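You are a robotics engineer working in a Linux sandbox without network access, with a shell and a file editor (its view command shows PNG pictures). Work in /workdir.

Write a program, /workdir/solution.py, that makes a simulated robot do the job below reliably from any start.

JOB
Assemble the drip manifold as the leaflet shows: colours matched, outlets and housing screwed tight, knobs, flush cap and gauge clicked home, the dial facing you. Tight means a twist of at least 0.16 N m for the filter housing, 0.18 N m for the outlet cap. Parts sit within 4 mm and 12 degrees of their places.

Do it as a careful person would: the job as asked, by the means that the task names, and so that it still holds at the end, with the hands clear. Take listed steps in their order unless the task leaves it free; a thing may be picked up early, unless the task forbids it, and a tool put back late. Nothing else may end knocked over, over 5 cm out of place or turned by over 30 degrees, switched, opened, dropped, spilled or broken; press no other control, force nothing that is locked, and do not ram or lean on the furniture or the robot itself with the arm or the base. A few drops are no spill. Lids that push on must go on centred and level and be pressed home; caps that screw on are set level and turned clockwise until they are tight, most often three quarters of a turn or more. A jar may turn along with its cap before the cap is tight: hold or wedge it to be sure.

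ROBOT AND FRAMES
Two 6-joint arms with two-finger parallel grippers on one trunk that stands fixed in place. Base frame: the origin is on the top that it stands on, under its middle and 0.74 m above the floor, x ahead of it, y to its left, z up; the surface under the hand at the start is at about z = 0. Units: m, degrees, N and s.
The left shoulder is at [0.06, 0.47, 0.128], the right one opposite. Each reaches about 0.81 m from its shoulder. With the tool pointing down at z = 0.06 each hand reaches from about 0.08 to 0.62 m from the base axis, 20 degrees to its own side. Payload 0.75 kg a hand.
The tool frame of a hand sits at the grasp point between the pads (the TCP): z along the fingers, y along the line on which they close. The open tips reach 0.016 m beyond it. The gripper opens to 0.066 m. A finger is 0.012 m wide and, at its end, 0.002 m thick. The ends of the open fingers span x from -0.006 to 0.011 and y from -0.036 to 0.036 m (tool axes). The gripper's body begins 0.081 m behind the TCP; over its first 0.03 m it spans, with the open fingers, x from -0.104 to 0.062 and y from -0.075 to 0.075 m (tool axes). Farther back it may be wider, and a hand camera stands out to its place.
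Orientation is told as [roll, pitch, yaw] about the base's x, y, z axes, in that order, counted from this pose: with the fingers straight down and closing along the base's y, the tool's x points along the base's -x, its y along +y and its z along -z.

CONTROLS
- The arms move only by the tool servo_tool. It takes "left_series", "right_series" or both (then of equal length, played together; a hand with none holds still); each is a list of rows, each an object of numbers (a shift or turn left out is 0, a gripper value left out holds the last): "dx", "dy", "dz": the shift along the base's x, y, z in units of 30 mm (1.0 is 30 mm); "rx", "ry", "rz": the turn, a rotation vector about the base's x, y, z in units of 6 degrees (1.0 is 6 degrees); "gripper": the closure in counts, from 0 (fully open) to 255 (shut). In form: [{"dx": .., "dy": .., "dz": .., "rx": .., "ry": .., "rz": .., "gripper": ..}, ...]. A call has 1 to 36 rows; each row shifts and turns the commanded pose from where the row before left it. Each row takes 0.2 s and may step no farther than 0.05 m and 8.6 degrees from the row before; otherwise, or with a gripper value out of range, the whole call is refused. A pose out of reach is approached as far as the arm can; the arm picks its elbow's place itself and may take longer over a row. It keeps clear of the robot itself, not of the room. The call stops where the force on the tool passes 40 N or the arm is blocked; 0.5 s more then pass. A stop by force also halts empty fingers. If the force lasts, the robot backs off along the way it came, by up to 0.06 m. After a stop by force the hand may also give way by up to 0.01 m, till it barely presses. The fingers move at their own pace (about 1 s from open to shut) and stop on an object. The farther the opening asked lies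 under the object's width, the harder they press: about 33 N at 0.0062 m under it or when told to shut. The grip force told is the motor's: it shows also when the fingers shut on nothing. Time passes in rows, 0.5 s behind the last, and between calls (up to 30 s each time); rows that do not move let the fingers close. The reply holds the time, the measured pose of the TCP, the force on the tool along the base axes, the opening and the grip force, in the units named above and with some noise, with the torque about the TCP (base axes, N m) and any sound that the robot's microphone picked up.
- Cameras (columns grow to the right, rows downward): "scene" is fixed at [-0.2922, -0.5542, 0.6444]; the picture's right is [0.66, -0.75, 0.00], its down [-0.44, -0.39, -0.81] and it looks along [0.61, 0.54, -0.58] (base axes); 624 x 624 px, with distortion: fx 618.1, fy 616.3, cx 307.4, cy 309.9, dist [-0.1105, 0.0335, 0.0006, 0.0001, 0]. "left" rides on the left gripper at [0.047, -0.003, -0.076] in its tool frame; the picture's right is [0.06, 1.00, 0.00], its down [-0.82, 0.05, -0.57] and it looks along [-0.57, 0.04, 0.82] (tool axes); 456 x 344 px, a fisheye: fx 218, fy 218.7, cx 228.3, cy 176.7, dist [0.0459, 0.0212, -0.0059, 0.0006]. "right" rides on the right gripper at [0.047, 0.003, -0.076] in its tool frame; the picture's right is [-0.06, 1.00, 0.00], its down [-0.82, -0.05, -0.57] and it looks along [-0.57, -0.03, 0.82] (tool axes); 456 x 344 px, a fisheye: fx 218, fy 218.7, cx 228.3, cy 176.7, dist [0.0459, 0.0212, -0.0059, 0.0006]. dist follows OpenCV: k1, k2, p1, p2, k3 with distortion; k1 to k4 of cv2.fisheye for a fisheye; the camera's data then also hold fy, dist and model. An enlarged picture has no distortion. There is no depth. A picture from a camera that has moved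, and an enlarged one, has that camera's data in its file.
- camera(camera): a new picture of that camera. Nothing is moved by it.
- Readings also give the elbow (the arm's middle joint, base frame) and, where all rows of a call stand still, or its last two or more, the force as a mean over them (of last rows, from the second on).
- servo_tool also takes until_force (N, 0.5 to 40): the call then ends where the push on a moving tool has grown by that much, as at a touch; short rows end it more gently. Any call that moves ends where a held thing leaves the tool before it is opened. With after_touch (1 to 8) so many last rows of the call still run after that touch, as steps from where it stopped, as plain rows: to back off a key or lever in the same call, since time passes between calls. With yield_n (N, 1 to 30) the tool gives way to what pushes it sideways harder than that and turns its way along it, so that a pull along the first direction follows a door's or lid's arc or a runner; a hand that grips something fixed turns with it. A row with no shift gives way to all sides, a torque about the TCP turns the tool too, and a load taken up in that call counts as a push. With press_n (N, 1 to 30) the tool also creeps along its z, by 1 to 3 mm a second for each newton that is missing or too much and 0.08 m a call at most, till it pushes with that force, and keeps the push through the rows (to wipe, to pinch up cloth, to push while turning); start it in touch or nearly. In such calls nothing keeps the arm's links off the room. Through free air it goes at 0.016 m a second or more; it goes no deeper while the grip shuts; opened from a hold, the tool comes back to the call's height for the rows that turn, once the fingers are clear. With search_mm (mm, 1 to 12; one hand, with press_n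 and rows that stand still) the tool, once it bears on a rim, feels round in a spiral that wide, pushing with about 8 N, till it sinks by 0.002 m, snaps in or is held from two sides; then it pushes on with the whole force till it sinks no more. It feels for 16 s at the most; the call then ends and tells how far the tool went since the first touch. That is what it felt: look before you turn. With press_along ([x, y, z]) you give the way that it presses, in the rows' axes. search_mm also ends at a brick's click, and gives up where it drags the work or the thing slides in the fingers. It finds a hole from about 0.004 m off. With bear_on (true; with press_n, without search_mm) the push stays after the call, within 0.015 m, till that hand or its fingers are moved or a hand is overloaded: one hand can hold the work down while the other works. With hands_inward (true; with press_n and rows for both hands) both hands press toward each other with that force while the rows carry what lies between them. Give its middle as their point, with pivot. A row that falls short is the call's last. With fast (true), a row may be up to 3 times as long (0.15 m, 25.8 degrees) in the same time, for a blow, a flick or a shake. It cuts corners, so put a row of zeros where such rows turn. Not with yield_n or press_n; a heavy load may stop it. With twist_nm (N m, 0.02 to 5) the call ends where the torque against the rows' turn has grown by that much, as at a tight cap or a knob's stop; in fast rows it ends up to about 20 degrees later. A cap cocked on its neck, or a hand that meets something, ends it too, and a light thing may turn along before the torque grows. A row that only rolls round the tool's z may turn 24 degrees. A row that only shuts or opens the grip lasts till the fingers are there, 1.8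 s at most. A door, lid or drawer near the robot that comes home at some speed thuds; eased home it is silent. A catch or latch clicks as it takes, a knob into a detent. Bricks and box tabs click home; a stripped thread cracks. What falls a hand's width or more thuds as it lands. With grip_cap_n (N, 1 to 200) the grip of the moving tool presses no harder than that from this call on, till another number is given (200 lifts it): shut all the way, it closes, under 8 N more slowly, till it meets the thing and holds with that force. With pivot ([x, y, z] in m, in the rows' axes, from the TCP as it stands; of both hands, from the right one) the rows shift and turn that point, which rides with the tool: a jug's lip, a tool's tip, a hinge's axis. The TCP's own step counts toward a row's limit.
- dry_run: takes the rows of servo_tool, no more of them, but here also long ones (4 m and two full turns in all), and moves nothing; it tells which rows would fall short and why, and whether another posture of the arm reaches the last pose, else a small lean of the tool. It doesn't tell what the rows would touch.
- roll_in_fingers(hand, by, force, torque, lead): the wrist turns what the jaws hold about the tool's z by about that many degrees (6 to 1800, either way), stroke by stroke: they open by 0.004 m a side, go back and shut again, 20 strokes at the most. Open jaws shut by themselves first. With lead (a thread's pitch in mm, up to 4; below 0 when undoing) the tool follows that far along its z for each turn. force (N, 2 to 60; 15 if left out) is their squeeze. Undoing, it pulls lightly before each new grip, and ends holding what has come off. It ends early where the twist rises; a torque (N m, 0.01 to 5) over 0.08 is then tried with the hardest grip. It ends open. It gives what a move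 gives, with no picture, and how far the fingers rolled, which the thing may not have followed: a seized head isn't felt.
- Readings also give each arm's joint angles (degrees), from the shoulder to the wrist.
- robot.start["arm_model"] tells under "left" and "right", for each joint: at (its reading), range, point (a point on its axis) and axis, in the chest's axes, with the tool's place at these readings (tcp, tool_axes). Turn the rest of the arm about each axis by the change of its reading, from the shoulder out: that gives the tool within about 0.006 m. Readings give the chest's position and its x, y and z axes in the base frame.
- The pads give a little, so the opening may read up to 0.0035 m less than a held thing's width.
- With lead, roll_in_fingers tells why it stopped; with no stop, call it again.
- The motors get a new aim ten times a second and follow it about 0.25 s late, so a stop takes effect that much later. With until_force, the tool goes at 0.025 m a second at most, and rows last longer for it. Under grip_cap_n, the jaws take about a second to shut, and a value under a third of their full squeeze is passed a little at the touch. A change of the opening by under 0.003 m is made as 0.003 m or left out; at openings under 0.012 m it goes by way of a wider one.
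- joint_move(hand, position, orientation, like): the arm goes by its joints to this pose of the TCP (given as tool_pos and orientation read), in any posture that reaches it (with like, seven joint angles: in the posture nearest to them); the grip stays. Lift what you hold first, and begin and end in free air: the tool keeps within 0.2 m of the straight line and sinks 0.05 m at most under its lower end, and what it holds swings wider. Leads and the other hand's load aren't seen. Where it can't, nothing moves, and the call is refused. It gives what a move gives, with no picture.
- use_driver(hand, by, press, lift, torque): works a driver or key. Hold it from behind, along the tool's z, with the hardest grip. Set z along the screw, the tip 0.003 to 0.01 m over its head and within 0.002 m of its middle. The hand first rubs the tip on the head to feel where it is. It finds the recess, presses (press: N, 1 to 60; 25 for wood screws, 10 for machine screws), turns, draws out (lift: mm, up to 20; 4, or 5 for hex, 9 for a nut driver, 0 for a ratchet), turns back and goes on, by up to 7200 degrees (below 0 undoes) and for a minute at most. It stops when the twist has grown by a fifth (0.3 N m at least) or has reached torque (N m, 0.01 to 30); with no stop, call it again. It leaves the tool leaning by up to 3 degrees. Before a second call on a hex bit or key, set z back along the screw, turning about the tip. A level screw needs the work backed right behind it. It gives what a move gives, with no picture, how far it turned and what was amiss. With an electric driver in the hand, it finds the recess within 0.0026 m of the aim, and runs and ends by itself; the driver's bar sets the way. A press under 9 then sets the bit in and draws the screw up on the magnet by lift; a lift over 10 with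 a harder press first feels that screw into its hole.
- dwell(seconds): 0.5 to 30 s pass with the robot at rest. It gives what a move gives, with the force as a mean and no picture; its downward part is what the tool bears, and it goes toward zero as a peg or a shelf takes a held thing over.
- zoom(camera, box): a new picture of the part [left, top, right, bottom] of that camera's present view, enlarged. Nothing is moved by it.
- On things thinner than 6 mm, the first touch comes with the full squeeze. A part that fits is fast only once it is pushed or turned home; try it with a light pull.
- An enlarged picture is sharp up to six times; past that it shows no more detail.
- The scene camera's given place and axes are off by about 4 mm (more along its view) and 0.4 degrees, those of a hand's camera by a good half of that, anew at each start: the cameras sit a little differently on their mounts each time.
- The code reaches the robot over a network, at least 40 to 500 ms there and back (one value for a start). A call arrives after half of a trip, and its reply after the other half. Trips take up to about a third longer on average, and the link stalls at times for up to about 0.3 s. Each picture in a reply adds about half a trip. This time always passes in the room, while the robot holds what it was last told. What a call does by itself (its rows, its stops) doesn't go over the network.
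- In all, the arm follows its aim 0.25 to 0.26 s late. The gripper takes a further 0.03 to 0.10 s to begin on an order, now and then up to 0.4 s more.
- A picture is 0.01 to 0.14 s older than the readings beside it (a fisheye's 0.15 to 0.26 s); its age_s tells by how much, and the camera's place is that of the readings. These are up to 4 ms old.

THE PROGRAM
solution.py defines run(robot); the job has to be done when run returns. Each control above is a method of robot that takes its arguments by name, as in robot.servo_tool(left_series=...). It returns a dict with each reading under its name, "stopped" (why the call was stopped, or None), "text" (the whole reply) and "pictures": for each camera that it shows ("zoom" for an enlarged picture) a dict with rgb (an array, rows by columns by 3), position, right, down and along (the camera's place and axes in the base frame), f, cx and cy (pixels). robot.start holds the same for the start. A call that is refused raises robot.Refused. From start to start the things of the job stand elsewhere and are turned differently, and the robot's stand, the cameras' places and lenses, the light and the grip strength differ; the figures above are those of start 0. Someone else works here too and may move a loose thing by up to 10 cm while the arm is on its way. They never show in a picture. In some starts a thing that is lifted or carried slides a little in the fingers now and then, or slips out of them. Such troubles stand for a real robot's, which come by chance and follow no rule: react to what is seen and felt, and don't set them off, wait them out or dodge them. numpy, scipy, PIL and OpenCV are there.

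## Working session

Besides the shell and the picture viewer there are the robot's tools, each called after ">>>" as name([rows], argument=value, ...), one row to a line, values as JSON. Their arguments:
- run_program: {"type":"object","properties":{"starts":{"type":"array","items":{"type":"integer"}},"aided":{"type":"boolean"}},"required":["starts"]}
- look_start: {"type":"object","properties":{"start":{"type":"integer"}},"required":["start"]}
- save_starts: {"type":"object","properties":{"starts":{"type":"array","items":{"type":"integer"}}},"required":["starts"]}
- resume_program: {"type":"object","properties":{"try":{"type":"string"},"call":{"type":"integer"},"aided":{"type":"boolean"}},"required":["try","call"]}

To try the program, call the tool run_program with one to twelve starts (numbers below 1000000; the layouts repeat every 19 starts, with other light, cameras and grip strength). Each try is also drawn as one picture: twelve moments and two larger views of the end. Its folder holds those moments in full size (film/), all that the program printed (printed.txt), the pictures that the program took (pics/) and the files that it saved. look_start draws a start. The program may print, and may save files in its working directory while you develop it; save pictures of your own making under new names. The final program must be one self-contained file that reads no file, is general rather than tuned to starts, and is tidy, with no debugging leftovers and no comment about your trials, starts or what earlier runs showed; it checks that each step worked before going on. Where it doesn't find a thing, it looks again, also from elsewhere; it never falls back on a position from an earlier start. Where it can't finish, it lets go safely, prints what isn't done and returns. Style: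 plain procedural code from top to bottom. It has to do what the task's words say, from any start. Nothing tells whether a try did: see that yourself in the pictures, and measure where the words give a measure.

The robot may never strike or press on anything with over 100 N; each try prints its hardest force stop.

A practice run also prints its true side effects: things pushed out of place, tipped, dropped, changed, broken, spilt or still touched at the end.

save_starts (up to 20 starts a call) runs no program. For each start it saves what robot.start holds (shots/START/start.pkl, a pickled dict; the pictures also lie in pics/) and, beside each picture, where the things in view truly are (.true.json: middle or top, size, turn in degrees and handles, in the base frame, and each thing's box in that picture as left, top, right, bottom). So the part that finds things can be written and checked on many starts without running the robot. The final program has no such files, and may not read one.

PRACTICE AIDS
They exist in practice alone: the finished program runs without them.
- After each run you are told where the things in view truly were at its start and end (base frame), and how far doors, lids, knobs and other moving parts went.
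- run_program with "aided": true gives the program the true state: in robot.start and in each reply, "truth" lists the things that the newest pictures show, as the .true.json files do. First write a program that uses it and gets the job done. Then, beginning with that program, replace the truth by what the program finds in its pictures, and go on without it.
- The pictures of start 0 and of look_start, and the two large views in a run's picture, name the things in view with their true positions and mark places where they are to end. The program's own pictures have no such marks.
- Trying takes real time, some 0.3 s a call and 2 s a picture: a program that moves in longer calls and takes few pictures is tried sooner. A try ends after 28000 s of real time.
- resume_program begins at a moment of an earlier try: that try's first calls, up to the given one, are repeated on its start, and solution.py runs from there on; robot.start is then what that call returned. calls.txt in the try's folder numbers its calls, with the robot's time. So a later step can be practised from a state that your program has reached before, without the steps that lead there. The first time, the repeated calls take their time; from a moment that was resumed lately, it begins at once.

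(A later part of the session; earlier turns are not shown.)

```bash
cd /workdir && cat src/s3_shapes.py src/s6_find.py
```

```text
# ---------------------------------------------------------------- the things

GREY, BLACK, HOLE, WHITE = (100, 103, 108), (30, 32, 34), (11, 11, 13), (163, 166, 166)
BRASS, WOOD, CLEAR, STEEL = (155, 125, 38), (165, 127, 84), (126, 147, 160), (140, 140, 143)
BOARD, TABLE, MIRROR = (138, 134, 112), (116, 140, 119), (100, 120, 103)
COLOURS = {'green': (48, 100, 62), 'orange': (165, 92, 37), 'blue': (37, 73, 128), 'red': (130, 33, 39)}
GROUND = [box(TABLE, -2000, 2000, -2000, 2000, -10, 0)]

# The manifold's frame lies on the table under the first outlet: x away from the robot, y to its left.
LINES = (0, -64, -128, -192)
VALVE_X, LABEL_X, RAIL_X, PORT_Y, FILTER_Y, BOARD_TOP = -45.2, -70, 43, 60, 124, 18.2


def manifold_shape(labels):
    shape = [box(BOARD, -82, 58, -240, 184, 0, BOARD_TOP), box(BLACK, 33.2, 52.5, -220, 28, 18, 42.3, 'ts')]
    pipe = [rod(GREY, 16.5, -215, 170), rod(GREY, 19, -236, -215), rod(BRASS, 18, 170, 196, 'tbs')]
    shape += placed(pipe, shifted(z=37.5 * MM) @ turned(x=-np.pi / 2))
    for y, label in zip(LINES, labels):
        shape += [box(COLOURS[label], LABEL_X - 8.5, LABEL_X + 8.5, y - 24, y + 24, 18, BOARD_TOP + 0.05, 't'),
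                  rod(GREY, 16, 37, 63, y=y), rod((120, 123, 130), 13.35, 63, 78, 't', y=y),
                  rod((45, 46, 50), 8.4, 78, 78.05, 't', y=y), box(GREY, VALVE_X, 0, y - 7, y + 7, 24, 40),
                  rod(GREY, 11, 18, 47, 't', VALVE_X, y), rod(BRASS, 3.3, 47, 56, 'tbs', VALVE_X, y),
                  box(HOLE, RAIL_X - 2.6, RAIL_X + 2.6, y - 7.4, y + 7.4, 42.3, 42.35, 't')]
    shape += [rod(GREY, 11.7, 37, 70.7, y=PORT_Y), rod((45, 95, 170), 10, 70.7, 72.2, 't', y=PORT_Y),
              rod(BLACK, 6.4, 72.2, 72.25, 't', y=PORT_Y), rod(BLACK, 24, 18, 62.4, 'ts', y=FILTER_Y),
              rod(BLACK, 19, 62.4, 74.2, 'ts', y=FILTER_Y), rod(HOLE, 13.45, 74.2, 74.25, 't', y=FILTER_Y)]
    return shape + [box(BLACK, -24, 24, y - 5, y + 5, 18, 40.5) for y in (88, -32, -160)]


# The gauge's case sits crosswise on its stem. The markers lean a little in their rack.
CASE = shifted(z=45 * MM) @ turned(y=np.pi / 2)
RACK_SLOTS = [shifted(x * MM, 0, 17 * MM) @ turned(y=3 * DEG) @ shifted(z=-12 * MM) for x in (-69, -23, 23, 69)]


def part_shape(kind, colour=None):
    """A part as it stands in the manifold, with the origin at its lower end."""
    tint = COLOURS.get(colour)
    if kind == 'knob':
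        return [rod((120, 124, 124), 12.1, 0, 14.7, 'bs'), rod((190, 193, 193), 12.1, 14.7, 15, 't')]
    if kind == 'insert':
        return [rod(tint, 7.4, 0, 16.3, 'bs'), rod(tint, 12.5, 16.3, 24.2, 'tbs')]
    if kind == 'cap':
        return [rod(BLACK, 18, 0, 23, 'tbs'), rod(BLACK, 3, 23, 42, 'ts')]
    if kind == 'screen':
        return [rod(WHITE, 13, 0, 8.5, 'tbs'), rod(GREY, 12.8, 8.5, 50, 's'), rod(WHITE, 13, 50, 58, 'tbs'),
                rod(BLACK, 8.5, 58, 58.05, 't')]
    if kind == 'housing':
        return [rod(BLACK, 27, 0, 18, 'tbs'), rod(CLEAR, 23.1, 18, 59.3, 'ts'), rod(CLEAR, 4.9, 59.3, 69, 'ts')]
    if kind == 'flush cap':
        return [rod(BRASS, 11, 0, 15, 'tbs')]
    if kind == 'gauge':
        case = [rod(WHITE, 22, -10.2, -10, 'b'), rod(MIRROR, 22, -10, 10), rod(STEEL, 22, 10, 10.2, 't')]
        stem = [rod(BRASS, 5.8, 0, 15, 'bs'), rod(BRASS, 10, 15, 25, 'bs')]
        return stem + placed(case, CASE)
    if kind == 'stand':
        return [box(WOOD, -28, 28, -28, 28, 0, 18, 't'), rod(BLACK, 6.6, 18, 18.05, 't')]
    if kind == 'rack':
        return [box(WOOD, -95, 95, -25.3, 25.3, 0, 28, 't')]
    flag = [box(tint, -2, 2, -22, 22, 74.5, 95.5, 's'), box(tint, -2, 2, -16.5, 16.5, 69, 101, 'tb')]
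    corners = [rod(tint, 5.5, -2, 2, 'tbs', -z, y) for z in (74.5, 95.5) for y in (-16.5, 16.5)]
    return [box(tint, -2, 2, -7, 7, 0, 69, 'bs')] + flag + placed(corners, turned(y=np.pi / 2))


# ---------------------------------------------------------------- finding things

PALETTE = dict(COLOURS, table=TABLE, board=BOARD, wood=WOOD, brass=BRASS, white=WHITE, clear=CLEAR)
SORTS = list(PALETTE) + ['black', 'unseen']
TABLE_SIDE = 0.56


def chroma(colours):
    logs = np.log(np.asarray(colours, np.float32) + 8)
    return logs[..., ::2] - logs[..., 1:2]


def sorts_of(colours):
    """The number, in SORTS, of each colour."""
    sorts = ((chroma(colours)[..., None, :] - chroma(list(PALETTE.values()))) ** 2).sum(-1).argmin(-1)
    return np.where(np.max(colours, -1) < 58, SORTS.index('black'), sorts)


def over_table(points):
    return (abs(points[..., 1]) < TABLE_SIDE) & (points[..., 0] > -0.08) & (points[..., 0] < 0.68)


def sort_pixels(arm, pic):
    """Sorts a picture's pixels by colour. The table's colour makes up for the light and the camera's cast."""
    if 'sorts' not in pic:
        pixels = np.argwhere(~pic['hidden'][::6, ::6])[:, ::-1] * 6
        colours = softened(pic)[pixels[:, 1], pixels[:, 0]][over_table(at_height(pic, pixels, 0))]
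        tones = chroma(colours)
        greenish = (norm(tones - chroma(TABLE / arm.gain), axis=1) < 0.15) & (colours[:, 1] > 60)
        if greenish.sum() > 200:
            arm.gain = TABLE / np.median(colours[greenish], axis=0)
        pic['sorts'] = np.where(pic['hidden'], SORTS.index('unseen'), sorts_of(softened(pic) * arm.gain))
    return pic['sorts']


def vivid(arm, pic):
    """For each of the four colours, the pixels of its hue, even where white print thins it."""
    sort_pixels(arm, pic)
    tones, hues = chroma(softened(pic) * arm.gain), unit(chroma(list(COLOURS.values())))
    return (unit(tones) @ hues.T > 0.92) & ((norm(tones, axis=2) > 0.3) & ~pic['hidden'])[..., None]


AKIN = np.eye(len(SORTS))
for one, other in (('white', 'clear'), ('white', 'board'), ('brass', 'wood'), ('orange', 'wood'), ('blue', 'clear'),
                   ('green', 'black'), ('blue', 'black'), ('red', 'black'), ('clear', 'white'), ('wood', 'board'),
                   ('red', 'wood'), ('red', 'orange'), ('wood', 'orange'), ('wood', 'brass'), ('table', 'white')):
    AKIN[SORTS.index(one), SORTS.index(other)] = 0.6
CUBE = np.array([(x, y, z) for x in (-1, 1) for y in (-1, 1) for z in (-1, 1)])


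def likeness(pic, shape, pose):
    """How well the sorted pixels agree with a shape at a pose, and how much of the shape is in view."""
    solids = placed(shape, inv(pic['pose']) @ pose)
    corners = np.vstack([carry(solid.frame, CUBE) for solid in solids])
    if corners[:, 2].min() < 0.01:
        return 0.0, 0.0
    corners = np.clip(project(pic, corners), -200, 650)
    low, size = corners.min(0), np.ptp(corners, axis=0) + 1
    low, size = low - 0.12 * size.min(), size + 0.24 * size.min()
    pixels = low + size * np.indices((30, 30)).reshape(2, -1).T / 29
    seen = in_view(pic, pixels, 0)
    if seen.sum() < 50:
        return 0.0, 0.0
    which = cast(solids, rays(pic, pixels), np.zeros(3))[2]
    inside = which[seen] >= 0
    if inside.sum() < 10:
        return 0.0, 0.0
    u, v = np.minimum(pixels[seen].round().astype(int), np.array(pic['sorts'].shape[::-1]) - 1).T
    found, wanted = pic['sorts'][v, u], sorts_of([solid.colour for solid in shape])
    agreeing = AKIN[wanted[which[seen]], found][inside].sum()
    stray = (found[~inside, None] == wanted[wanted != SORTS.index('table')]).any(1).sum()
    return agreeing / (inside.sum() + stray), inside.sum() / (which >= 0).sum()


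def resting(shape, pose):
    """The pose, raised or lowered until the shape just touches the table."""
    lows = [solid.frame[2, 3] - abs(solid.frame[2, 2]) - (norm if solid.round else np.sum)(abs(solid.frame[2, :2]))
            for solid in placed(shape, pose)]
    return shifted(z=-min(lows)) @ pose


# For each kind of thing: the colours that it is sought by, and the tilts in which it can rest, the usual one first.
KINDS = {'knob': (['white'], (0, 90)), 'insert': (list(COLOURS), (0, 75, 180)), 'cap': (['black'], (0, 90)),
         'screen': (['white', 'clear'], (0, 90)), 'housing': (['clear', 'white'], (96, 0)),
         'flush cap': (['brass'], (0, 90)), 'gauge': (['brass', 'white'], (-90,)), 'marker': (list(COLOURS), (90,)),
         'stand': (['wood'], (0,)), 'rack': (['wood'], (0,))}
ROUND = ('knob', 'insert', 'cap', 'screen', 'housing', 'flush cap')


def new_thing(kind, colour, pose, base=None):
    """A thing's pose is told from the arm that holds it, else from the base that it sits in, else from the robot."""
    return Record(kind=kind, colour=colour, shape=part_shape(kind, colour), pose=pose, arm=None, base=base, trust=1.0,
                  moves=0, flipped=False)


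def is_loose(thing):
    return not (thing.arm or thing.base)


def is_upright(pose):
    return pose[2, 2] > 0.9


def is_on_end(thing):
    return thing.kind in ROUND and abs(thing.pose[2, 2]) > 0.9


def middle_of(job, thing):
    points = shape_points(thing.shape)
    return carry(pose_of(job, thing), (points.min(0) + points.max(0)) / 2)


def guesses_for(pic, sort, pixel, area):
    """Things, in each way that they can rest, whose parts of that colour would show as this patch."""
    for kind, (sought_by, tilts) in KINDS.items():
        if sort not in sought_by:
            continue
        colour = sort if sort in COLOURS else None
        shape = part_shape(kind, colour)
        own = [solid for solid in shape if AKIN[sorts_of(solid.colour), SORTS.index(sort)]]
        sizes = np.array([np.sort(norm(solid.frame[:3, :3], axis=0))[1:].prod() * 4 for solid in own])
        middle = np.average([solid.frame[:3, 3] for solid in own], axis=0, weights=sizes)
        for tilt in tilts:
            yaws = range(0, 180, 20) if sort == 'wood' else [0] if tilt in (0, 180) else range(0, 360, 30)
            poses = [resting(shape, turned(z=yaw * DEG) @ turned(y=tilt * DEG)) for yaw in yaws]
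            spot = at_height(pic, pixel, carry(poses[0], middle)[2])
            if 0.12 < area * (norm(spot - pic['pose'][:3, 3]) / pic['f']) ** 2 / sizes.sum() < 2.6:
                poses = [shifted(*spot - carry(pose, middle)) @ pose for pose in poses]
                yield new_thing(kind, colour, max(poses, key=lambda pose: likeness(pic, shape, pose)[0]))


def climb(job, pics, thing, sizes=(1, 0.5, 0.25)):
    """Slides and turns a thing on the table, in ever smaller steps, while its likeness in some pictures grows."""
    def score(pose):
        return sum(likeness(pic, thing.shape, pose)[0] for pic in pics)

    best, steps = score(thing.pose), np.vstack([np.eye(3), -np.eye(3)])
    for size in sizes:
        for x, y, yaw in (steps[steps[:, 2] == 0] if is_on_end(thing) else steps) * size * (4 * MM, 4 * MM, 10 * DEG):
            move = shifted(x, y) @ turned_about(shifted(*middle_of(job, thing)), yaw)
            for _ in range(4):
                value = score(move @ thing.pose)
                if value <= best:
                    break
                best, thing.pose = value, move @ thing.pose
    return best


def blot_out(pic, solids, margin):
    """Marks as unseen what some solids cover."""
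    grid = np.indices(pic['sorts'].shape)[::-1, 1::3, 1::3]
    if 'rays' not in pic:
        pic['rays'] = rays(pic, grid.reshape(2, -1).T)
    covered = cast(placed(solids, inv(pic['pose'])), pic['rays'], np.zeros(3))[2] >= 0
    covered = cv2.resize(covered.reshape(grid.shape[1:]).astype(np.uint8), pic['sorts'].shape[::-1])
    pic['hidden'] = pic['hidden'] | (cv2.dilate(covered, np.ones((2 * margin + 1,) * 2, np.uint8)) > 0)


def bare_table(job, arm, pic):
    """A picture's sorted pixels, with everything marked as unseen that can't be a loose thing."""
    pic = dict(pic, sorts=sort_pixels(arm, pic))
    pixels = np.moveaxis(np.indices(pic['sorts'].shape)[::-1], 0, -1)
    pic['hidden'] = cv2.dilate(pic['hidden'].astype(np.uint8), np.ones((13, 13), np.uint8)) > 0
    pic['hidden'] |= ~over_table(at_height(pic, pixels, 0.01))
    seated = [thing for thing in job.things if not is_loose(thing)]
    blot_out(pic, job.fixtures + solids_of(job, [job.board] + seated), 4)
    return pic


def candidates_in(job, pic, sorts=('wood', 'brass', 'black', 'white', 'clear', *COLOURS)):
    """Things that the coloured patches of a picture may be."""
    found = []
    for sort in sorts:
        mask = ((pic['sorts'] == SORTS.index(sort)) & ~pic['hidden']).astype(np.uint8)
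        _, _, stats, centres = cv2.connectedComponentsWithStats(cv2.morphologyEx(mask, cv2.MORPH_OPEN, np.ones((3, 3))))
        for area, centre in zip(stats[1:, cv2.CC_STAT_AREA], centres[1:]):
            guesses = [(likeness(pic, guess.shape, guess.pose)[0], guess)
                       for guess in guesses_for(pic, sort, centre, area)]
            found += [guess for value, guess in sorted(guesses, key=lambda pair: -pair[0])[:4] if value > 0.25]
    for guess in found:
        climb(job, [pic], guess)
    return found


def trust_in(job, pic, thing):
    """A thing's likeness, weighed by how well it is seen, by its size and by how usual its tilt and its place are."""
    value, seen = likeness(pic, thing.shape, thing.pose)
    if value < 0.45 or seen < 0.6:
        return 0.0
    middle = middle_of(job, thing)
    grain = norm(middle - pic['pose'][:3, 3]) / pic['f'] / MM
    usual = abs(thing.pose[2, 2] - np.cos(KINDS[thing.kind][1][0] * DEG)) < 0.3
    at_edge = abs(middle[1]) > TABLE_SIDE - 0.05
    size = norm(np.ptp(shape_points(thing.shape), axis=0))
    return (value + 0.12 * usual - 0.25 * at_edge + 0.15 * np.log(size / 0.035) - 0.4 * (1 - seen)
            - 0.15 * max(grain - 0.5, 0))


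def overlap(one, other):
    """Whether two loose things would have to be in the same space."""
    solids = placed(one.shape, one.pose), placed(other.shape, other.pose)
    cores = [np.vstack([carry(solid.frame, 0.4 * CUBE) for solid in own]) for own in solids]
    return clearance(cores[0], solids[1]) < 0 or clearance(cores[1], solids[0]) < 0


def scan(job, arm, pic):
    """Brings the list of loose things up to date with a picture."""
    pic = bare_table(job, arm, pic)
    doubted = []
    for thing in [thing for thing in job.things if is_loose(thing)]:
        if likeness(pic, thing.shape, thing.pose)[1] > 0.6:
            again = new_thing(thing.kind, thing.colour, thing.pose)
            if climb(job, [pic], again) > 0.75 and thing.trust > max(0.7, trust_in(job, pic, again) - 0.1):
                blot_out(pic, placed(again.shape, again.pose), 2)
            else:
                doubted.append((thing, again))
    found, accepted = candidates_in(job, pic) + [again for _, again in doubted], []
    while found:
        for guess in found:
            guess.trust = trust_in(job, pic, guess)
        found = sorted([guess for guess in found if guess.trust > 0.4], key=lambda guess: guess.trust)
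        if found:
            accepted.append(found.pop())
            blot_out(pic, placed(accepted[-1].shape, accepted[-1].pose), 2)
            found = [guess for guess in found if not overlap(guess, accepted[-1])]
    for thing, again in doubted:
        value, seen = likeness(pic, again.shape, again.pose)
        if value < 0.25 and seen > 0.6 and thing.kind not in ('stand', 'rack'):
            DEV.log('gone', thing.kind, thing.pose[:3, 3])  #D
            job.things.remove(thing)
    for guess in accepted:
        take_in(job, guess)


def take_in(job, guess):
    """Adds a finding to the known things, unless a better one stands against it."""
    rivals = [thing for thing in job.things if is_loose(thing) and overlap(thing, guess)]
    if any(thing.trust > guess.trust for thing in rivals):
        return
    same = [thing for thing in rivals if (thing.kind, thing.colour) == (guess.kind, guess.colour)][:1]
    job.things = [thing for thing in job.things if thing not in rivals or thing in same]
    if same:
        axes = same[0].pose[:3, 2], guess.pose[:3, 2]
        if guess.kind in ROUND and axes[0] @ axes[1] > 0.9:      # its spin doesn't show, so it is kept as it was
            guess.pose = moved_to(aligning(*axes) @ same[0].pose, guess.pose[:3, 3])
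        same[0].pose, same[0].trust = guess.pose, guess.trust
    else:
        job.things.append(guess)


def refine(job, pic, thing, shift=3.0):
    """Lays a resting thing's edges on the picture's. Tells how well they match."""
    pose = pose_of(job, thing)
    level = inv(pose) @ shifted(*middle_of(job, thing))
    doubt = spread((shift, shift, 1.5), (0.7, 0.7, 0.01 if is_on_end(thing) else 6), level)
    fit = find_shape(pic, whole_shape(job, thing), pose, backdrop_for(job, thing), doubt)
    DEV.keep(pic)  #D
    if fit.match > 0.3:
        thing.pose = thing.pose @ from_twist(fit.twist)
    return fit.match
```

```bash
cd /workdir && cat src/s7_move.py exp/common.py; cat exp/e15.py; ls exp
```

```text
# ---------------------------------------------------------------- moving about

# The gripper's rail, its camera, the bracket opposite and the wrist, as boxes in the tool's frame (mm).
HAND_BOXES = [(-25, 25, -75, 75, -105, -81), (30, 62, -12, 12, -95, -68), (-104, -25, -22, 22, -150, -86),
              (-35, 35, -35, 35, -230, -105)]
HAND_BODY = np.array([(x, y, z) for x0, x1, y0, y1, z0, z1 in HAND_BOXES for x in np.linspace(x0, x1, 4)
                      for y in np.linspace(y0, y1, 2 + (y1 - y0) // 20) for z in np.linspace(z0, z1, 3)]) * MM
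TIP = 0.016
OVERHEAD = 0.165
RUN_UP = np.array([0.5, 1.2, 1.0, 0.6, 0.8, 0.6]) * DEG
SHOULDER = np.eye(6)[1]


def hand_points(opening):
    """Points on the hand's surface, in the tool's frame."""
    points = [HAND_BODY]
    for hull in FINGER:
        levels = np.array(hull)[::-1]
        z = np.linspace(levels[0, 0], levels[-1, 0], 12)
        width, inner, outer = (np.interp(z, levels[:, 0], column) for column in levels.T[1:])
        points += [np.c_[x * width, side * (opening / 2 / MM + face), z] * MM
                   for x in (-1, 0, 1) for face in (inner, outer) for side in (-1, 1)]
    return np.vstack(points)


def shape_points(shape):
    """Points on a shape's surface."""
    around = np.arange(8) * np.pi / 4
    ring = np.c_[np.cos(around), np.sin(around)]
    return np.vstack([carry(solid.frame, np.c_[ring if solid.round else ring.round(), np.full(8, z)])
                      for solid in shape for z in (-1, 0, 1)])


def clearance(points, solids, enough=0.012):
    """The least distance between points and solids, as far as it is under what is enough."""
    frames = np.array([solid.frame for solid in solids])
    extent = abs(frames[:, :3, :3]).sum(2) + enough
    near = ((frames[:, :3, 3] + extent > points.min(0)) & (frames[:, :3, 3] - extent < points.max(0))).all(1)
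    for number in np.flatnonzero(near):
        halves = norm(frames[number, :3, :3], axis=0)
        local = abs((points - frames[number, :3, 3]) @ (frames[number, :3, :3] / halves))
        beyond = local - halves
        if solids[number].round:
            beyond[:, :2] = (norm(local[:, :2], axis=1) - halves[0])[:, None] * (1, 0) - (0, 1)
        enough = min(enough, (norm(np.maximum(beyond, 0), axis=1) + np.minimum(beyond.max(1), 0)).min())
    return enough


def obstacles(job, but=None):
    """Everything that stands on the table, except one thing."""
    standing = [thing for thing in job.things if thing is not but and not thing.arm]
    return job.fixtures + solids_of(job, [job.board] + standing)


def grip_row(opening):
    return {'gripper': float(np.clip((0.066 - opening) / 0.00026, 0, 255))}


def set_grip(job, arm, opening):
    servo(job, arm, [grip_row(opening)])
    return job.reply[arm.hand + '_opening']


def within_reach(arm, pose):
    """The pose, drawn in, pushed out or leaned outwards until the arm can take it."""
    outward = unit((pose[:3, 3] - arm.shoulder) * (1, 1, 0))
    for step, (shift, lean) in product(range(40), ((-0.005, 0), (0.005, 0), (0, DEG))):
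        tried = moved_to(turned(*np.cross(outward, UP) * lean * step) @ pose, pose[:3, 3] + outward * shift * step)
        if leeway(arm, tried) >= 0:
            return tried
    return pose


def raised(arm, pose, height):
    return within_reach(arm, shifted(z=height) @ pose)


def overhead(arm, pose):
    """The pose, raised until hand and load pass over everything."""
    points = hand_points(0.066)
    if arm.held:
        points = np.vstack([points, carry(arm.held.pose, shape_points(arm.held.shape))])
    return raised(arm, pose, max(0, OVERHEAD - carry(pose, points)[:, 2].min()))


def upward(arm, pose):
    """Poses on the way from a pose to the height for travelling."""
    top = overhead(arm, pose)
    return [raised(arm, pose, height) for height in np.arange(0.04, top[2, 3] - pose[2, 3] - 0.01, 0.04)] + [top]


def travel(job, arm, goal, opening=None):
    """Goes up, across and down to a pose. The fingers open or close on the way across."""
    job.aim = arm, goal
    for _ in range(3):
        rise, descent = upward(arm, tool_pose(job, arm)), upward(arm, goal)[::-1]
        first, last = joints_for(arm, rise[-1]), joints_for(arm, descent[0])
        shares = np.linspace(0, 1, 2 + int(abs(last - first).max() / (15 * DEG)))[1:-1]
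        across = [overhead(arm, pose_for(arm, first + share * (last - first))) for share in shares]
        commands = commands_for(job, arm, [joints_at(job, arm, pose) for pose in rise + across + descent + [goal]])
        rows = rows_through(arm, commands, 0.049) + STILL
        if opening is not None:
            rows[len(rise)] = dict(rows[len(rise)], **grip_row(opening))
        if servo(job, arm, rows):
            raise Trouble('the %s arm was stopped on its way: %s' % (arm.hand, job.reply['stopped']))
        if not fell_short(job) or is_near(tool_pose(job, arm), goal, 0.025, 10 * DEG):
            return
    raise Trouble('the %s arm cannot get there' % arm.hand)


def approach(job, arm, goal, back=0.02, again=False, stride=0.005):
    """Friction swallows small moves and fast ones scatter. So this one takes a run-up from above and arrives slowly."""
    there = joints_at(job, arm, goal)
    run_up = there - joints_at(job, arm, raised(arm, goal, back))
    run_up = np.where(run_up < -0.3 * RUN_UP, -1, 1) * np.maximum(abs(run_up), RUN_UP)
    lead = joint_state(job, arm)[1] if again else np.where(run_up > 0, PLAY[1], PLAY[0])
    rows = rows_through(arm, commands_for(job, arm, [there - run_up]) + [there - run_up + lead])
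    rows.insert(-1, {})
    if servo(job, arm, rows + rows_through(arm, [there - run_up + lead, there + lead], stride) + STILL):
        raise Trouble('the %s hand met something: %s' % (arm.hand, job.reply['stopped']))
    if fell_short(job) and not is_near(tool_pose(job, arm), goal, 0.008, 5 * DEG):
        raise Trouble('the %s hand cannot get there' % arm.hand)


def dip(job, arm, depth):
    """Lowers the tool a little by the shoulder alone, which keeps it best on its line."""
    joints, lead = joint_state(job, arm)
    angle = depth / norm((tool_pose(job, arm)[:3, 3] - arm.shoulder)[:2]) + max(0, PLAY[1, 1] - lead[1])
    servo(job, arm, rows_through(arm, [joints + lead, joints + lead + SHOULDER * angle], 0.005) + STILL)


def make_way(job, arm):
    """Takes the other arm to its own side."""
    other = job.arms[arm is job.arms[0]]
    if norm(tool_pose(job, other)[:3, 3] - rest_pose(other)[:3, 3]) > 0.05:
        travel(job, other, rest_pose(other))


def rest_pose(arm):
    return pointing((0.31, 0.5 * arm.side, 0.24), 0)
import pickle, json, glob, os
DEV.Solid=Solid; DEV.Record=Record
def dev_start(): return int(os.getcwd().split('start')[-1].split('_')[0])
def dev_resume(robot,run,call):
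    job=Record(**pickle.load(open(glob.glob(f'/workdir/runs/{run:03d}_start{dev_start()}/cp/{call}.pkl')[0],'rb'))); job.robot=Rec(robot,call); return job
def upgrade(job):
    if hasattr(job,'manifold'): job.board.shape=job.manifold; job.board.base=None; job.lost=False; del job.manifold
    for t in job.things: t.shape=part_shape(t.kind,t.colour); vars(t).setdefault('flipped',False)
    for a in job.arms: vars(a).setdefault('failed',[])
    for k,v in dict(aim=None,failures=0,rack_spot=next((t.pose[:3,3] for t in job.things if t.kind=='rack'),np.zeros(3))).items(): vars(job).setdefault(k,v)
    return job
def dev_go(robot,run,call):
    job=upgrade(dev_resume(robot,run,call)); new=leaflet_steps(job)
    for p,q in zip(job.places,new):
        q.done,q.thing,q.turned=p.done,p.thing,p.turned
        if p.thing and p.thing.base is job.board: q.frame=p.thing.pose=moved_to(p.frame,q.frame[:3,3])
    job.places=new
    for t in job.things:
        if t.kind=='marker' and t.base and t.base.__dict__.get('kind')=='rack': t.pose=min(RACK_SLOTS,key=lambda x:abs(x[0,3]-t.pose[0,3]))
    return job

def work(job):
    try:
        for k,place in enumerate(job.places):
            if not place.done:
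                DEV.checkpoint(job,'STEP %d %s'%(k,place.kind)); fill(job,place)
    except Trouble as trouble: print('Giving up',trouble)
    stand_back(job)
def run(robot):
    job=dev_go(robot,39,693); recover(job); work(job)
common.py
e1.py
e10.py
e11.py
e12.py
e13.py
e14.py
e15.py
e2.py
e3.py
e4.py
e5.py
e6.py
e7.py
e8.py
e9.py
skills.py
```

```bash
cd /workdir && grep -v "things\|board " runs/041_start80/dev.txt | sed -n 1,140p | cut -c1-230 | grep -n "TAKE\|pressed\|sunk\|TROUBLE\|check\|CHECKPOINT\|dip" | head -80
```

```text
5:#56 CHECKPOINT STEP 0 knob t 120 cpu 15
6:#56 TAKE None knob left [ 0.29  0.   -0.  ] cost 3.49 tilts 7.50 7.50 room 7.47 t 90.70
13:#66 CHECKPOINT over knob t 149 cpu 17
18:#72 dip [0.55 0.57 7.75] aim 6.34 t 129.40 F [-0.2 -1.3  4.8] T [0.27 0.14 0.04] open 24.80 32.60
19:#73 dip [0.66 0.6  7.16] aim 2.34 t 130.50 F [-14.2  18.3   0.2] T [-0.29 -0.28 -0.02] open 24.80 32.70
21:#74 sunk [ 0.99  0.64 -0.02] t 137.70 F [-1.   2.1  1.1] T [-0.29 -0.18 -0.01] open 24.80 33.20
22:#75 pressed 20  t 140.80 F [ 5.76 -8.79 20.81] T [ 0.43  0.3  -0.02] open 24.80 33.20
24:#76 pressed 26 snap t 143.80 F [ 1.08 -1.59 27.77] T [ 0.5   0.3  -0.04] open 24.50 33.20
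25:#79 check 0.56 48 [-0.09 -0.13 -0.19  0.1  -0.05  0.  ]
26:#80 CHECKPOINT STEP 1 knob t 186 cpu 18
27:#80 TAKE None knob right [ 0.27 -0.23 -0.  ] cost 2.65 tilts 0.00 0.00 room 7.15 t 147.60
36:#92 CHECKPOINT over knob t 214 cpu 20
40:#97 dip [-0.79  0.22  5.4 ] aim 6.00 t 177.90 F [1.9 1.  4.7] T [-0.25  0.12 -0.04] open 24.80 33.20
41:#98 dip [-0.78 -0.21  1.02] aim 2.00 t 178.90 F [-11.7 -14.9  -0.5] T [ 0.3  -0.21  0.01] open 24.80 33.40
42:#98 sunk [-0.78 -0.21  1.02] t 178.90 F [-11.7 -14.9  -0.5] T [ 0.3  -0.21  0.01] open 24.80 33.40
43:#99 pressed 20  t 181.90 F [ 0.07  0.17 20.46] T [-0.32  0.37 -0.05] open 24.80 32.70
44:#100 pressed 26  t 185.00 F [-1.91 -3.42 25.  ] T [-0.22  0.25  0.02] open 22.00 33.00
45:#101 pressed 30  t 188.00 F [-0.94 -2.8  31.91] T [-0.53  0.57 -0.02] open 21.60 33.20
46:#104 check 0.55 47 [-0.06  0.05  0.96 -0.04 -0.02 -0.  ]
47:#110 pressed 20  t 203.00 F [ 1.03  1.65 21.93] T [-0.22  0.4  -0.02] open 4.30 4.10
48:#111 pressed 26  t 206.00 F [-0.54 -0.58 29.38] T [-0.42  0.56 -0.03] open 5.00 5.80
49:#112 pressed 30  t 209.00 F [-1.21 -0.41 33.83] T [-0.46  0.58 -0.04] open 5.00 5.80
50:#115 TROUBLE the knob is not home
51:#115 CHECKPOINT trouble t 265 cpu 21
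52:#117 TAKE None knob right [ 0.4  -0.05  0.05] cost 5.30 tilts 7.50 7.50 room 7.47 t 215.60
57:#125 TROUBLE the fingers did not get hold of the knob
58:#125 CHECKPOINT trouble t 284 cpu 23
59:#127 TAKE None knob right [ 0.4  -0.05  0.05] cost 5.37 tilts 7.50 7.50 room 7.47 t 231.40
63:#133 TROUBLE the fingers did not get hold of the knob
64:#133 CHECKPOINT trouble t 302 cpu 26
65:#135 TAKE None knob right [ 0.28 -0.17 -0.  ] cost 4.24 tilts 0.00 0.00 room 7.15 t 245.40
74:#146 CHECKPOINT over knob t 332 cpu 28
79:#152 dip [-1.73 -1.04  8.11] aim 6.13 t 277.30 F [-5.1 -7.5  3.6] T [ 0.06  0.05 -0.04] open 24.50 33.50
80:#153 dip [-1.43 -1.25  7.71] aim 2.13 t 278.30 F [ 0.3 -0.6  8.2] T [-0.18  0.25 -0.02] open 24.50 33.30
82:#154 sunk [-1.3  -1.58  0.42] t 285.50 F [4.9 3.2 5.8] T [-0.02 -0.09  0.05] open 24.50 32.90
83:#155 pressed 20  t 288.60 F [ 4.38  3.26 20.23] T [-0.21  0.4  -0.02] open 24.50 32.90
85:#156 pressed 26 snap t 291.80 F [ 0.83 -1.47 26.74] T [-0.06  0.29  0.02] open 24.10 33.00
86:#159 check 0.58 70 [ 0.15 -0.11 -0.3   0.14  0.32 -0.  ]
87:#160 CHECKPOINT STEP 2 knob t 372 cpu 29
88:#160 TAKE None knob right [ 0.64 -0.31 -0.  ] cost 3.03 tilts 7.50 7.50 room 7.47 t 296.30
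95:#169 CHECKPOINT over knob t 397 cpu 31
99:#174 dip [-0.97 -0.27  8.68] aim 6.00 t 323.70 F [-3.1 -5.4  3.6] T [ 0.05  0.02 -0.01] open 24.80 33.40
100:#175 dip [-0.5  -0.55  1.79] aim 2.00 t 324.80 F [-5.1 -6.8  1.1] T [ 0.14 -0.11 -0.02] open 24.80 32.90
101:#175 sunk [-0.5  -0.55  1.79] t 324.80 F [-5.1 -6.8  1.1] T [ 0.14 -0.11 -0.02] open 24.80 32.90
102:#176 pressed 20  t 327.80 F [-1.77 -0.93 20.79] T [-0.26  0.33 -0.07] open 24.80 32.90
104:#177 pressed 26 snap t 330.80 F [-5.19 -5.46 26.02] T [-0.29  0.49 -0.03] open 24.50 32.60
105:#180 check 0.62 68 [-0.25  0.12 -0.09 -0.08 -0.06  0.  ]
106:#181 CHECKPOINT STEP 3 knob t 421 cpu 31
107:#256 TROUBLE no knob is to be seen
108:#256 CHECKPOINT trouble t 572 cpu 41
109:#328 TROUBLE no knob is to be seen
110:#328 CHECKPOINT trouble t 712 cpu 55
111:#400 TROUBLE no knob is to be seen
112:#400 CHECKPOINT trouble t 852 cpu 68
113:#476 TROUBLE no knob is to be seen
114:#476 CHECKPOINT trouble t 1000 cpu 81
115:#549 TROUBLE no knob is to be seen
116:#549 CHECKPOINT trouble t 1140 cpu 96
118:#623 TROUBLE no knob is to be seen
119:#623 CHECKPOINT trouble t 1283 cpu 109
120:#695 TROUBLE no knob is to be seen
121:#695 CHECKPOINT trouble t 1416 cpu 122
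122:#768 TROUBLE no knob is to be seen
123:#768 CHECKPOINT trouble t 1555 cpu 135
124:#843 TROUBLE no knob is to be seen
125:#843 CHECKPOINT trouble t 1685 cpu 146
126:#917 TROUBLE no knob is to be seen
127:#917 CHECKPOINT trouble t 1826 cpu 158
128:#989 TROUBLE no knob is to be seen
129:#989 CHECKPOINT trouble t 1976 cpu 170
130:#1063 TROUBLE no knob is to be seen
131:#1063 CHECKPOINT trouble t 2116 cpu 183
132:#1136 TROUBLE no knob is to be seen
133:#1136 CHECKPOINT trouble t 2247 cpu 195
134:#1212 TROUBLE no knob is to be seen
135:#1212 CHECKPOINT trouble t 2366 cpu 206
136:#1284 TROUBLE no knob is to be seen
137:#1284 CHECKPOINT trouble t 2500 cpu 217
138:#1357 TROUBLE no knob is to be seen
139:#1357 CHECKPOINT trouble t 2617 cpu 228
```

```bash
cd /workdir && cat dev/lg.py; cat dev/hooks.py | head -90
```

```text
import pickle,sys,glob,numpy as np
np.set_printoptions(precision=1,suppress=True,linewidth=220)
def load(run):
    f=open(glob.glob(f'/workdir/runs/{run}*/log.pkl')[0],'rb'); L=[]
    try:
        while 1: L.append(pickle.load(f))
    except EOFError: return L
if __name__=='__main__':
    L=load(sys.argv[1]); h=sys.argv[2]; off=int(sys.argv[5]) if len(sys.argv)>5 else 0
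    for i in range(int(sys.argv[3]),int(sys.argv[4])+1):
        n,kw,r=L[i-off]
        if n in('zoom','camera'): print(i,n); continue
        rows=kw.get(h+'_series',[]); s=np.array([[x.get(k,0) for k in('dx','dy','dz')] for x in rows]).sum(0)*30 if rows else 0
        print(i,len(rows),s,{k:v for k,v in kw.items() if 'series' not in k},np.array(r[h+'_tool_pos'])*1e3,np.array(r[h+'_orientation']),'F',np.array(r[h+'_ft_force']),'T',np.array(r[h+'_wrist_torque']).round(2).tolist(),r[h+'_opening'],(r['stopped'] or '')[:50],r.get('heard',''))
import pickle, numpy as np, cv2, time, os
def mk(*a): return DEV.Solid(*a)
def mr(): return DEV.Record()
class P(pickle.Pickler):
    def reducer_override(s,o): return (mk,tuple(o)) if type(o).__name__=='Solid' else (mr,(),vars(o)) if type(o).__name__=='Record' else NotImplemented
class Dev:
    n=0; on=False; last=None; ims=[]; f=None; rob=None; k=0
    def log(s,*a):
        if not s.on: return
        if s.f is None: s.f=open('dev.txt','w')
        t=[(np.array2string(np.asarray(x,float),precision=2,suppress_small=True,max_line_width=300) if isinstance(x,(np.ndarray,list)) and np.asarray(x).dtype.kind in 'fi' else f'{x:.2f}' if isinstance(x,float) else str(x)) for x in a]
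        s.f.write(f'#{s.calls()} '+' '.join(t)+'\n'); s.f.flush()
    def things(s,job): s.log('things',' '.join(f"{t.colour or ''} {t.kind}{t.pose[:2,3].round(2)}/{np.degrees(np.arccos(np.clip(t.pose[2,2],-1,1))):.0f}/{t.trust:.2f}" for t in job.things if not t.base))
    def state(s,job,arm,tag,*a):
        r=job.reply; h=arm.hand; s.log(tag,*a,'t',r['clock'],'F',np.array(r.get(h+'_mean force',r[h+'_ft_force'])),'T',np.array(r[h+'_wrist_torque']),'open',r[h+'_opening']*1e3,r[h+'_grip_force'])
    def calls(s): return s.n
    def overlay(s,pic,uv,good): pic['_ov']=(uv,good)
    def keep(s,pic): pic.setdefault('_ovs',[]).append(pic.pop('_ov',(np.zeros((0,2)),np.zeros(0,bool))))
    def draw(s,pic):
        if '_ov' in pic: s.keep(pic)
        im=np.clip(pic['rgb'].astype(np.float32)*1.25,0,255).astype(np.uint8)
        for uv,good in pic.get('_ovs',[]):
            for p,g in zip(uv,good):
                if abs(p).max()<2000: cv2.circle(im,(int(round(p[0])),int(round(p[1]))),0 if g else 1,(0,255,0) if g else (255,0,255),-1)
        return im
    def show(s,pic,tag):
        if not s.on: return
        os.makedirs('ov',exist_ok=True); s.k+=1
        cv2.imwrite(f'ov/{pic.get("_n",0):04d}_{tag.replace(" ","_")}.jpg',s.draw(pic)[...,::-1],[1,88])
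    def case(s,job,arm,pic,tag,**kw):
        if not s.on: return
        d={k:v for k,v in vars(job).items() if k!='robot'}; p={k:v for k,v in pic.items() if k not in('rays','sorts','_ovs','_ov','hidden')}; p['soft']={}
        os.makedirs('cases',exist_ok=True); f=open(f'cases/{pic.get("_n",0):04d}_{tag.replace(" ","_")}.pkl','wb'); P(f).dump((d,arm,p,kw)); f.close()
    def checkpoint(s,job,tag):
        if not s.on: return
        d={k:v for k,v in vars(job).items() if k!='robot'}
        os.makedirs('cp',exist_ok=True); f=open(f'cp/{s.n}.pkl','wb'); P(f).dump(d); f.close(); s.log('CHECKPOINT',tag,'t',round(time.time()-s.t0),'cpu',round(time.process_time()))
DEV=Dev(); DEV.t0=time.time()
class Rec:
    def __init__(s,robot,n=0):
        s.r=robot; s.start=robot.start; s.Refused=robot.Refused; s.f=open('log.pkl','wb'); DEV.n=n; DEV.on=True; s._w('start',{},robot.start)
    def _w(s,n,kw,r):
        r=dict(r)
        if 'pictures' in r: r['pictures']={c:{k:(v if k!='rgb' else None) for k,v in p.items()} for c,p in r['pictures'].items()}
        r.pop('scene',0); r.pop('left',0); r.pop('right',0); r.pop('zoom',0)
        pickle.dump((n,kw,r),s.f); s.f.flush()
    def __getattr__(s,n):
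        fn=getattr(s.r,n)
        def g(**kw):
            try: r=fn(**kw)
            except s.Refused as e:
                DEV.log('REFUSED',n,e); raise
            DEV.n+=1; s._w(n,kw,r)
            for p in r.get('pictures',{}).values(): p['_n']=DEV.n
            return r
        return g
```

```bash
cd /workdir && python dev/lg.py 041_start80 right 95 116 | cut -c1-260; ls runs/041_start80/ov | sed -n 1,40p
```

```text
95 zoom
96 11 [ 2.8  0.5 -5. ] {} [403.  -57.8  75.7] [-3.4 -1.4  1.9] F [2.1 1.6 4.8] T [-0.26, 0.22, 0.02] 0.0248  
97 3 [-0.5 -0.6 -7.6] {} [402.6 -58.1  67.4] [-3.6 -0.7  1.9] F [1.9 1.  4.7] T [-0.25, 0.12, -0.04] 0.0248  
98 2 [-0.3 -0.4 -4. ] {} [402.7 -58.4  63.1] [-4.1 -0.4  2.1] F [-11.7 -14.9  -0.5] T [0.3, -0.21, 0.01] 0.0248  
99 12 [0 0 0] {'press_n': 20, 'press_along': [0, 0, -1]} [403.2 -57.9  62.6] [-3.4 -1.   2.1] F [-0.2  0.4 24.3] T [-0.32, 0.37, -0.05] 0.0248  
100 12 [0 0 0] {'press_n': 26, 'press_along': [0, 0, -1]} [406.8 -58.7  46.4] [-3.1 -1.6  2.1] F [-4.2 -6.6 23.6] T [-0.22, 0.25, 0.02] 0.022  
101 12 [0 0 0] {'press_n': 30, 'press_along': [0, 0, -1]} [407.5 -58.5  43.8] [-2.8 -1.9  2.1] F [-2.2 -5.  35.3] T [-0.53, 0.57, -0.02] 0.0216  
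102 1 [ 8.7  8.8 41.7] {} [407.6 -58.5  43.4] [-2.6 -2.   2.1] F [ 0.8 -2.2 13.6] T [-0.96, 0.46, 0.03] 0.0216  
103 1 [0 0 0] {} [409.7 -53.2  43.5] [-1.  -2.9  2.1] F [-6.7 -8.9  0.4] T [-0.35, 0.15, 0.0] 0.0367  
104 zoom
105 6 [ 0.5  0.2 83.4] {} [411.5 -50.5 110.6] [-0.7 -3.4  1.4] F [ 0.2  0.4 -6.8] T [0.25, -0.21, -0.01] 0.0367  
106 1 [0 0 0] {} [412.1 -49.8 114.1] [-0.5 -3.5  1.4] F [-2.1 -1.5 -6.3] T [0.25, -0.21, 0.04] 0.0036  
107 10 [-11.3  -9.5 -57.3] {} [402.8 -60.   86.8] [-0.3 -3.7  1.6] F [ 7.9  7.9 15.8] T [-0.16, 0.39, 0.03] 0.0029  
108 11 [ 0.2  1.6 -4.2] {} [402.8 -57.2  75.5] [-1.4 -2.7  1.6] F [ 0.8 -0.4  3.4] T [-0.18, 0.0, 0.03] 0.0036  
109 3 [-0.5 -0.6 -8.2] {} [402.5 -57.5  71.5] [-1.4 -2.7  1.8] F [-0.4  1.1  9.7] T [-0.07, 0.17, 0.03] 0.0036  
110 12 [0 0 0] {'press_n': 20, 'press_along': [0, 0, -1]} [402.4 -57.1  71.5] [-0.9 -3.1  1.8] F [-1.  -2.3 22.5] T [-0.22, 0.4, -0.02] 0.0043  
111 12 [0 0 0] {'press_n': 26, 'press_along': [0, 0, -1]} [402.3 -56.9  71.5] [-0.6 -3.3  1.8] F [-0.6 -1.8 29.4] T [-0.42, 0.56, -0.03] 0.005  
112 12 [0 0 0] {'press_n': 30, 'press_along': [0, 0, -1]} [402.2 -56.9  71.5] [-0.3 -3.6  1.8] F [-2.  -0.4 34.7] T [-0.46, 0.58, -0.04] 0.005  
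113 1 [ 5.6  9.8 43.3] {} [404.  -51.9  72.5] [ 0.9 -4.3  1.7] F [-4.7 -6.1 -1.7] T [-0.28, 0.11, 0.01] 0.0036  
114 6 [-2.1 -3.2 71.4] {} [405.3 -51.2 131.8] [ 0.7 -4.2  1.5] F [ 0.  -0.5 -6.4] T [0.22, -0.23, -0.02] 0.0036  
115 1 [0 0 0] {} [405.5 -50.7 135.1] [ 1.  -4.4  1.5] F [13.  16.6  2.8] T [-0.19, 0.25, 0.0] 0.0659  
116 1 [0 0 0] {} [405.5 -50.7 135.3] [ 1.  -4.4  1.5] F [12.  14.9  1.6] T [-0.15, 0.2, 0.01] 0.0659  
0056_markers.jpg
0059_hover_knob.jpg
0060_look_knob.jpg
0062_look_knob.jpg
0065_hand_knob.jpg
0067_board.jpg
0069_hand_knob.jpg
0079_check_knob.jpg
0083_hover_knob.jpg
0084_look_knob.jpg
0086_look_knob.jpg
0088_look_knob.jpg
0091_hand_knob.jpg
0093_board.jpg
0095_hand_knob.jpg
0104_check_knob.jpg
0119_board.jpg
0119_hover_knob.jpg
0129_board.jpg
0129_hover_knob.jpg
0137_hover_knob.jpg
0138_look_knob.jpg
0140_look_knob.jpg
0142_look_knob.jpg
0145_hand_knob.jpg
0147_board.jpg
0149_hand_knob.jpg
0159_check_knob.jpg
0162_hover_knob.jpg
0163_look_knob.jpg
0165_look_knob.jpg
0168_hand_knob.jpg
0170_board.jpg
0172_hand_knob.jpg
0180_check_knob.jpg
```

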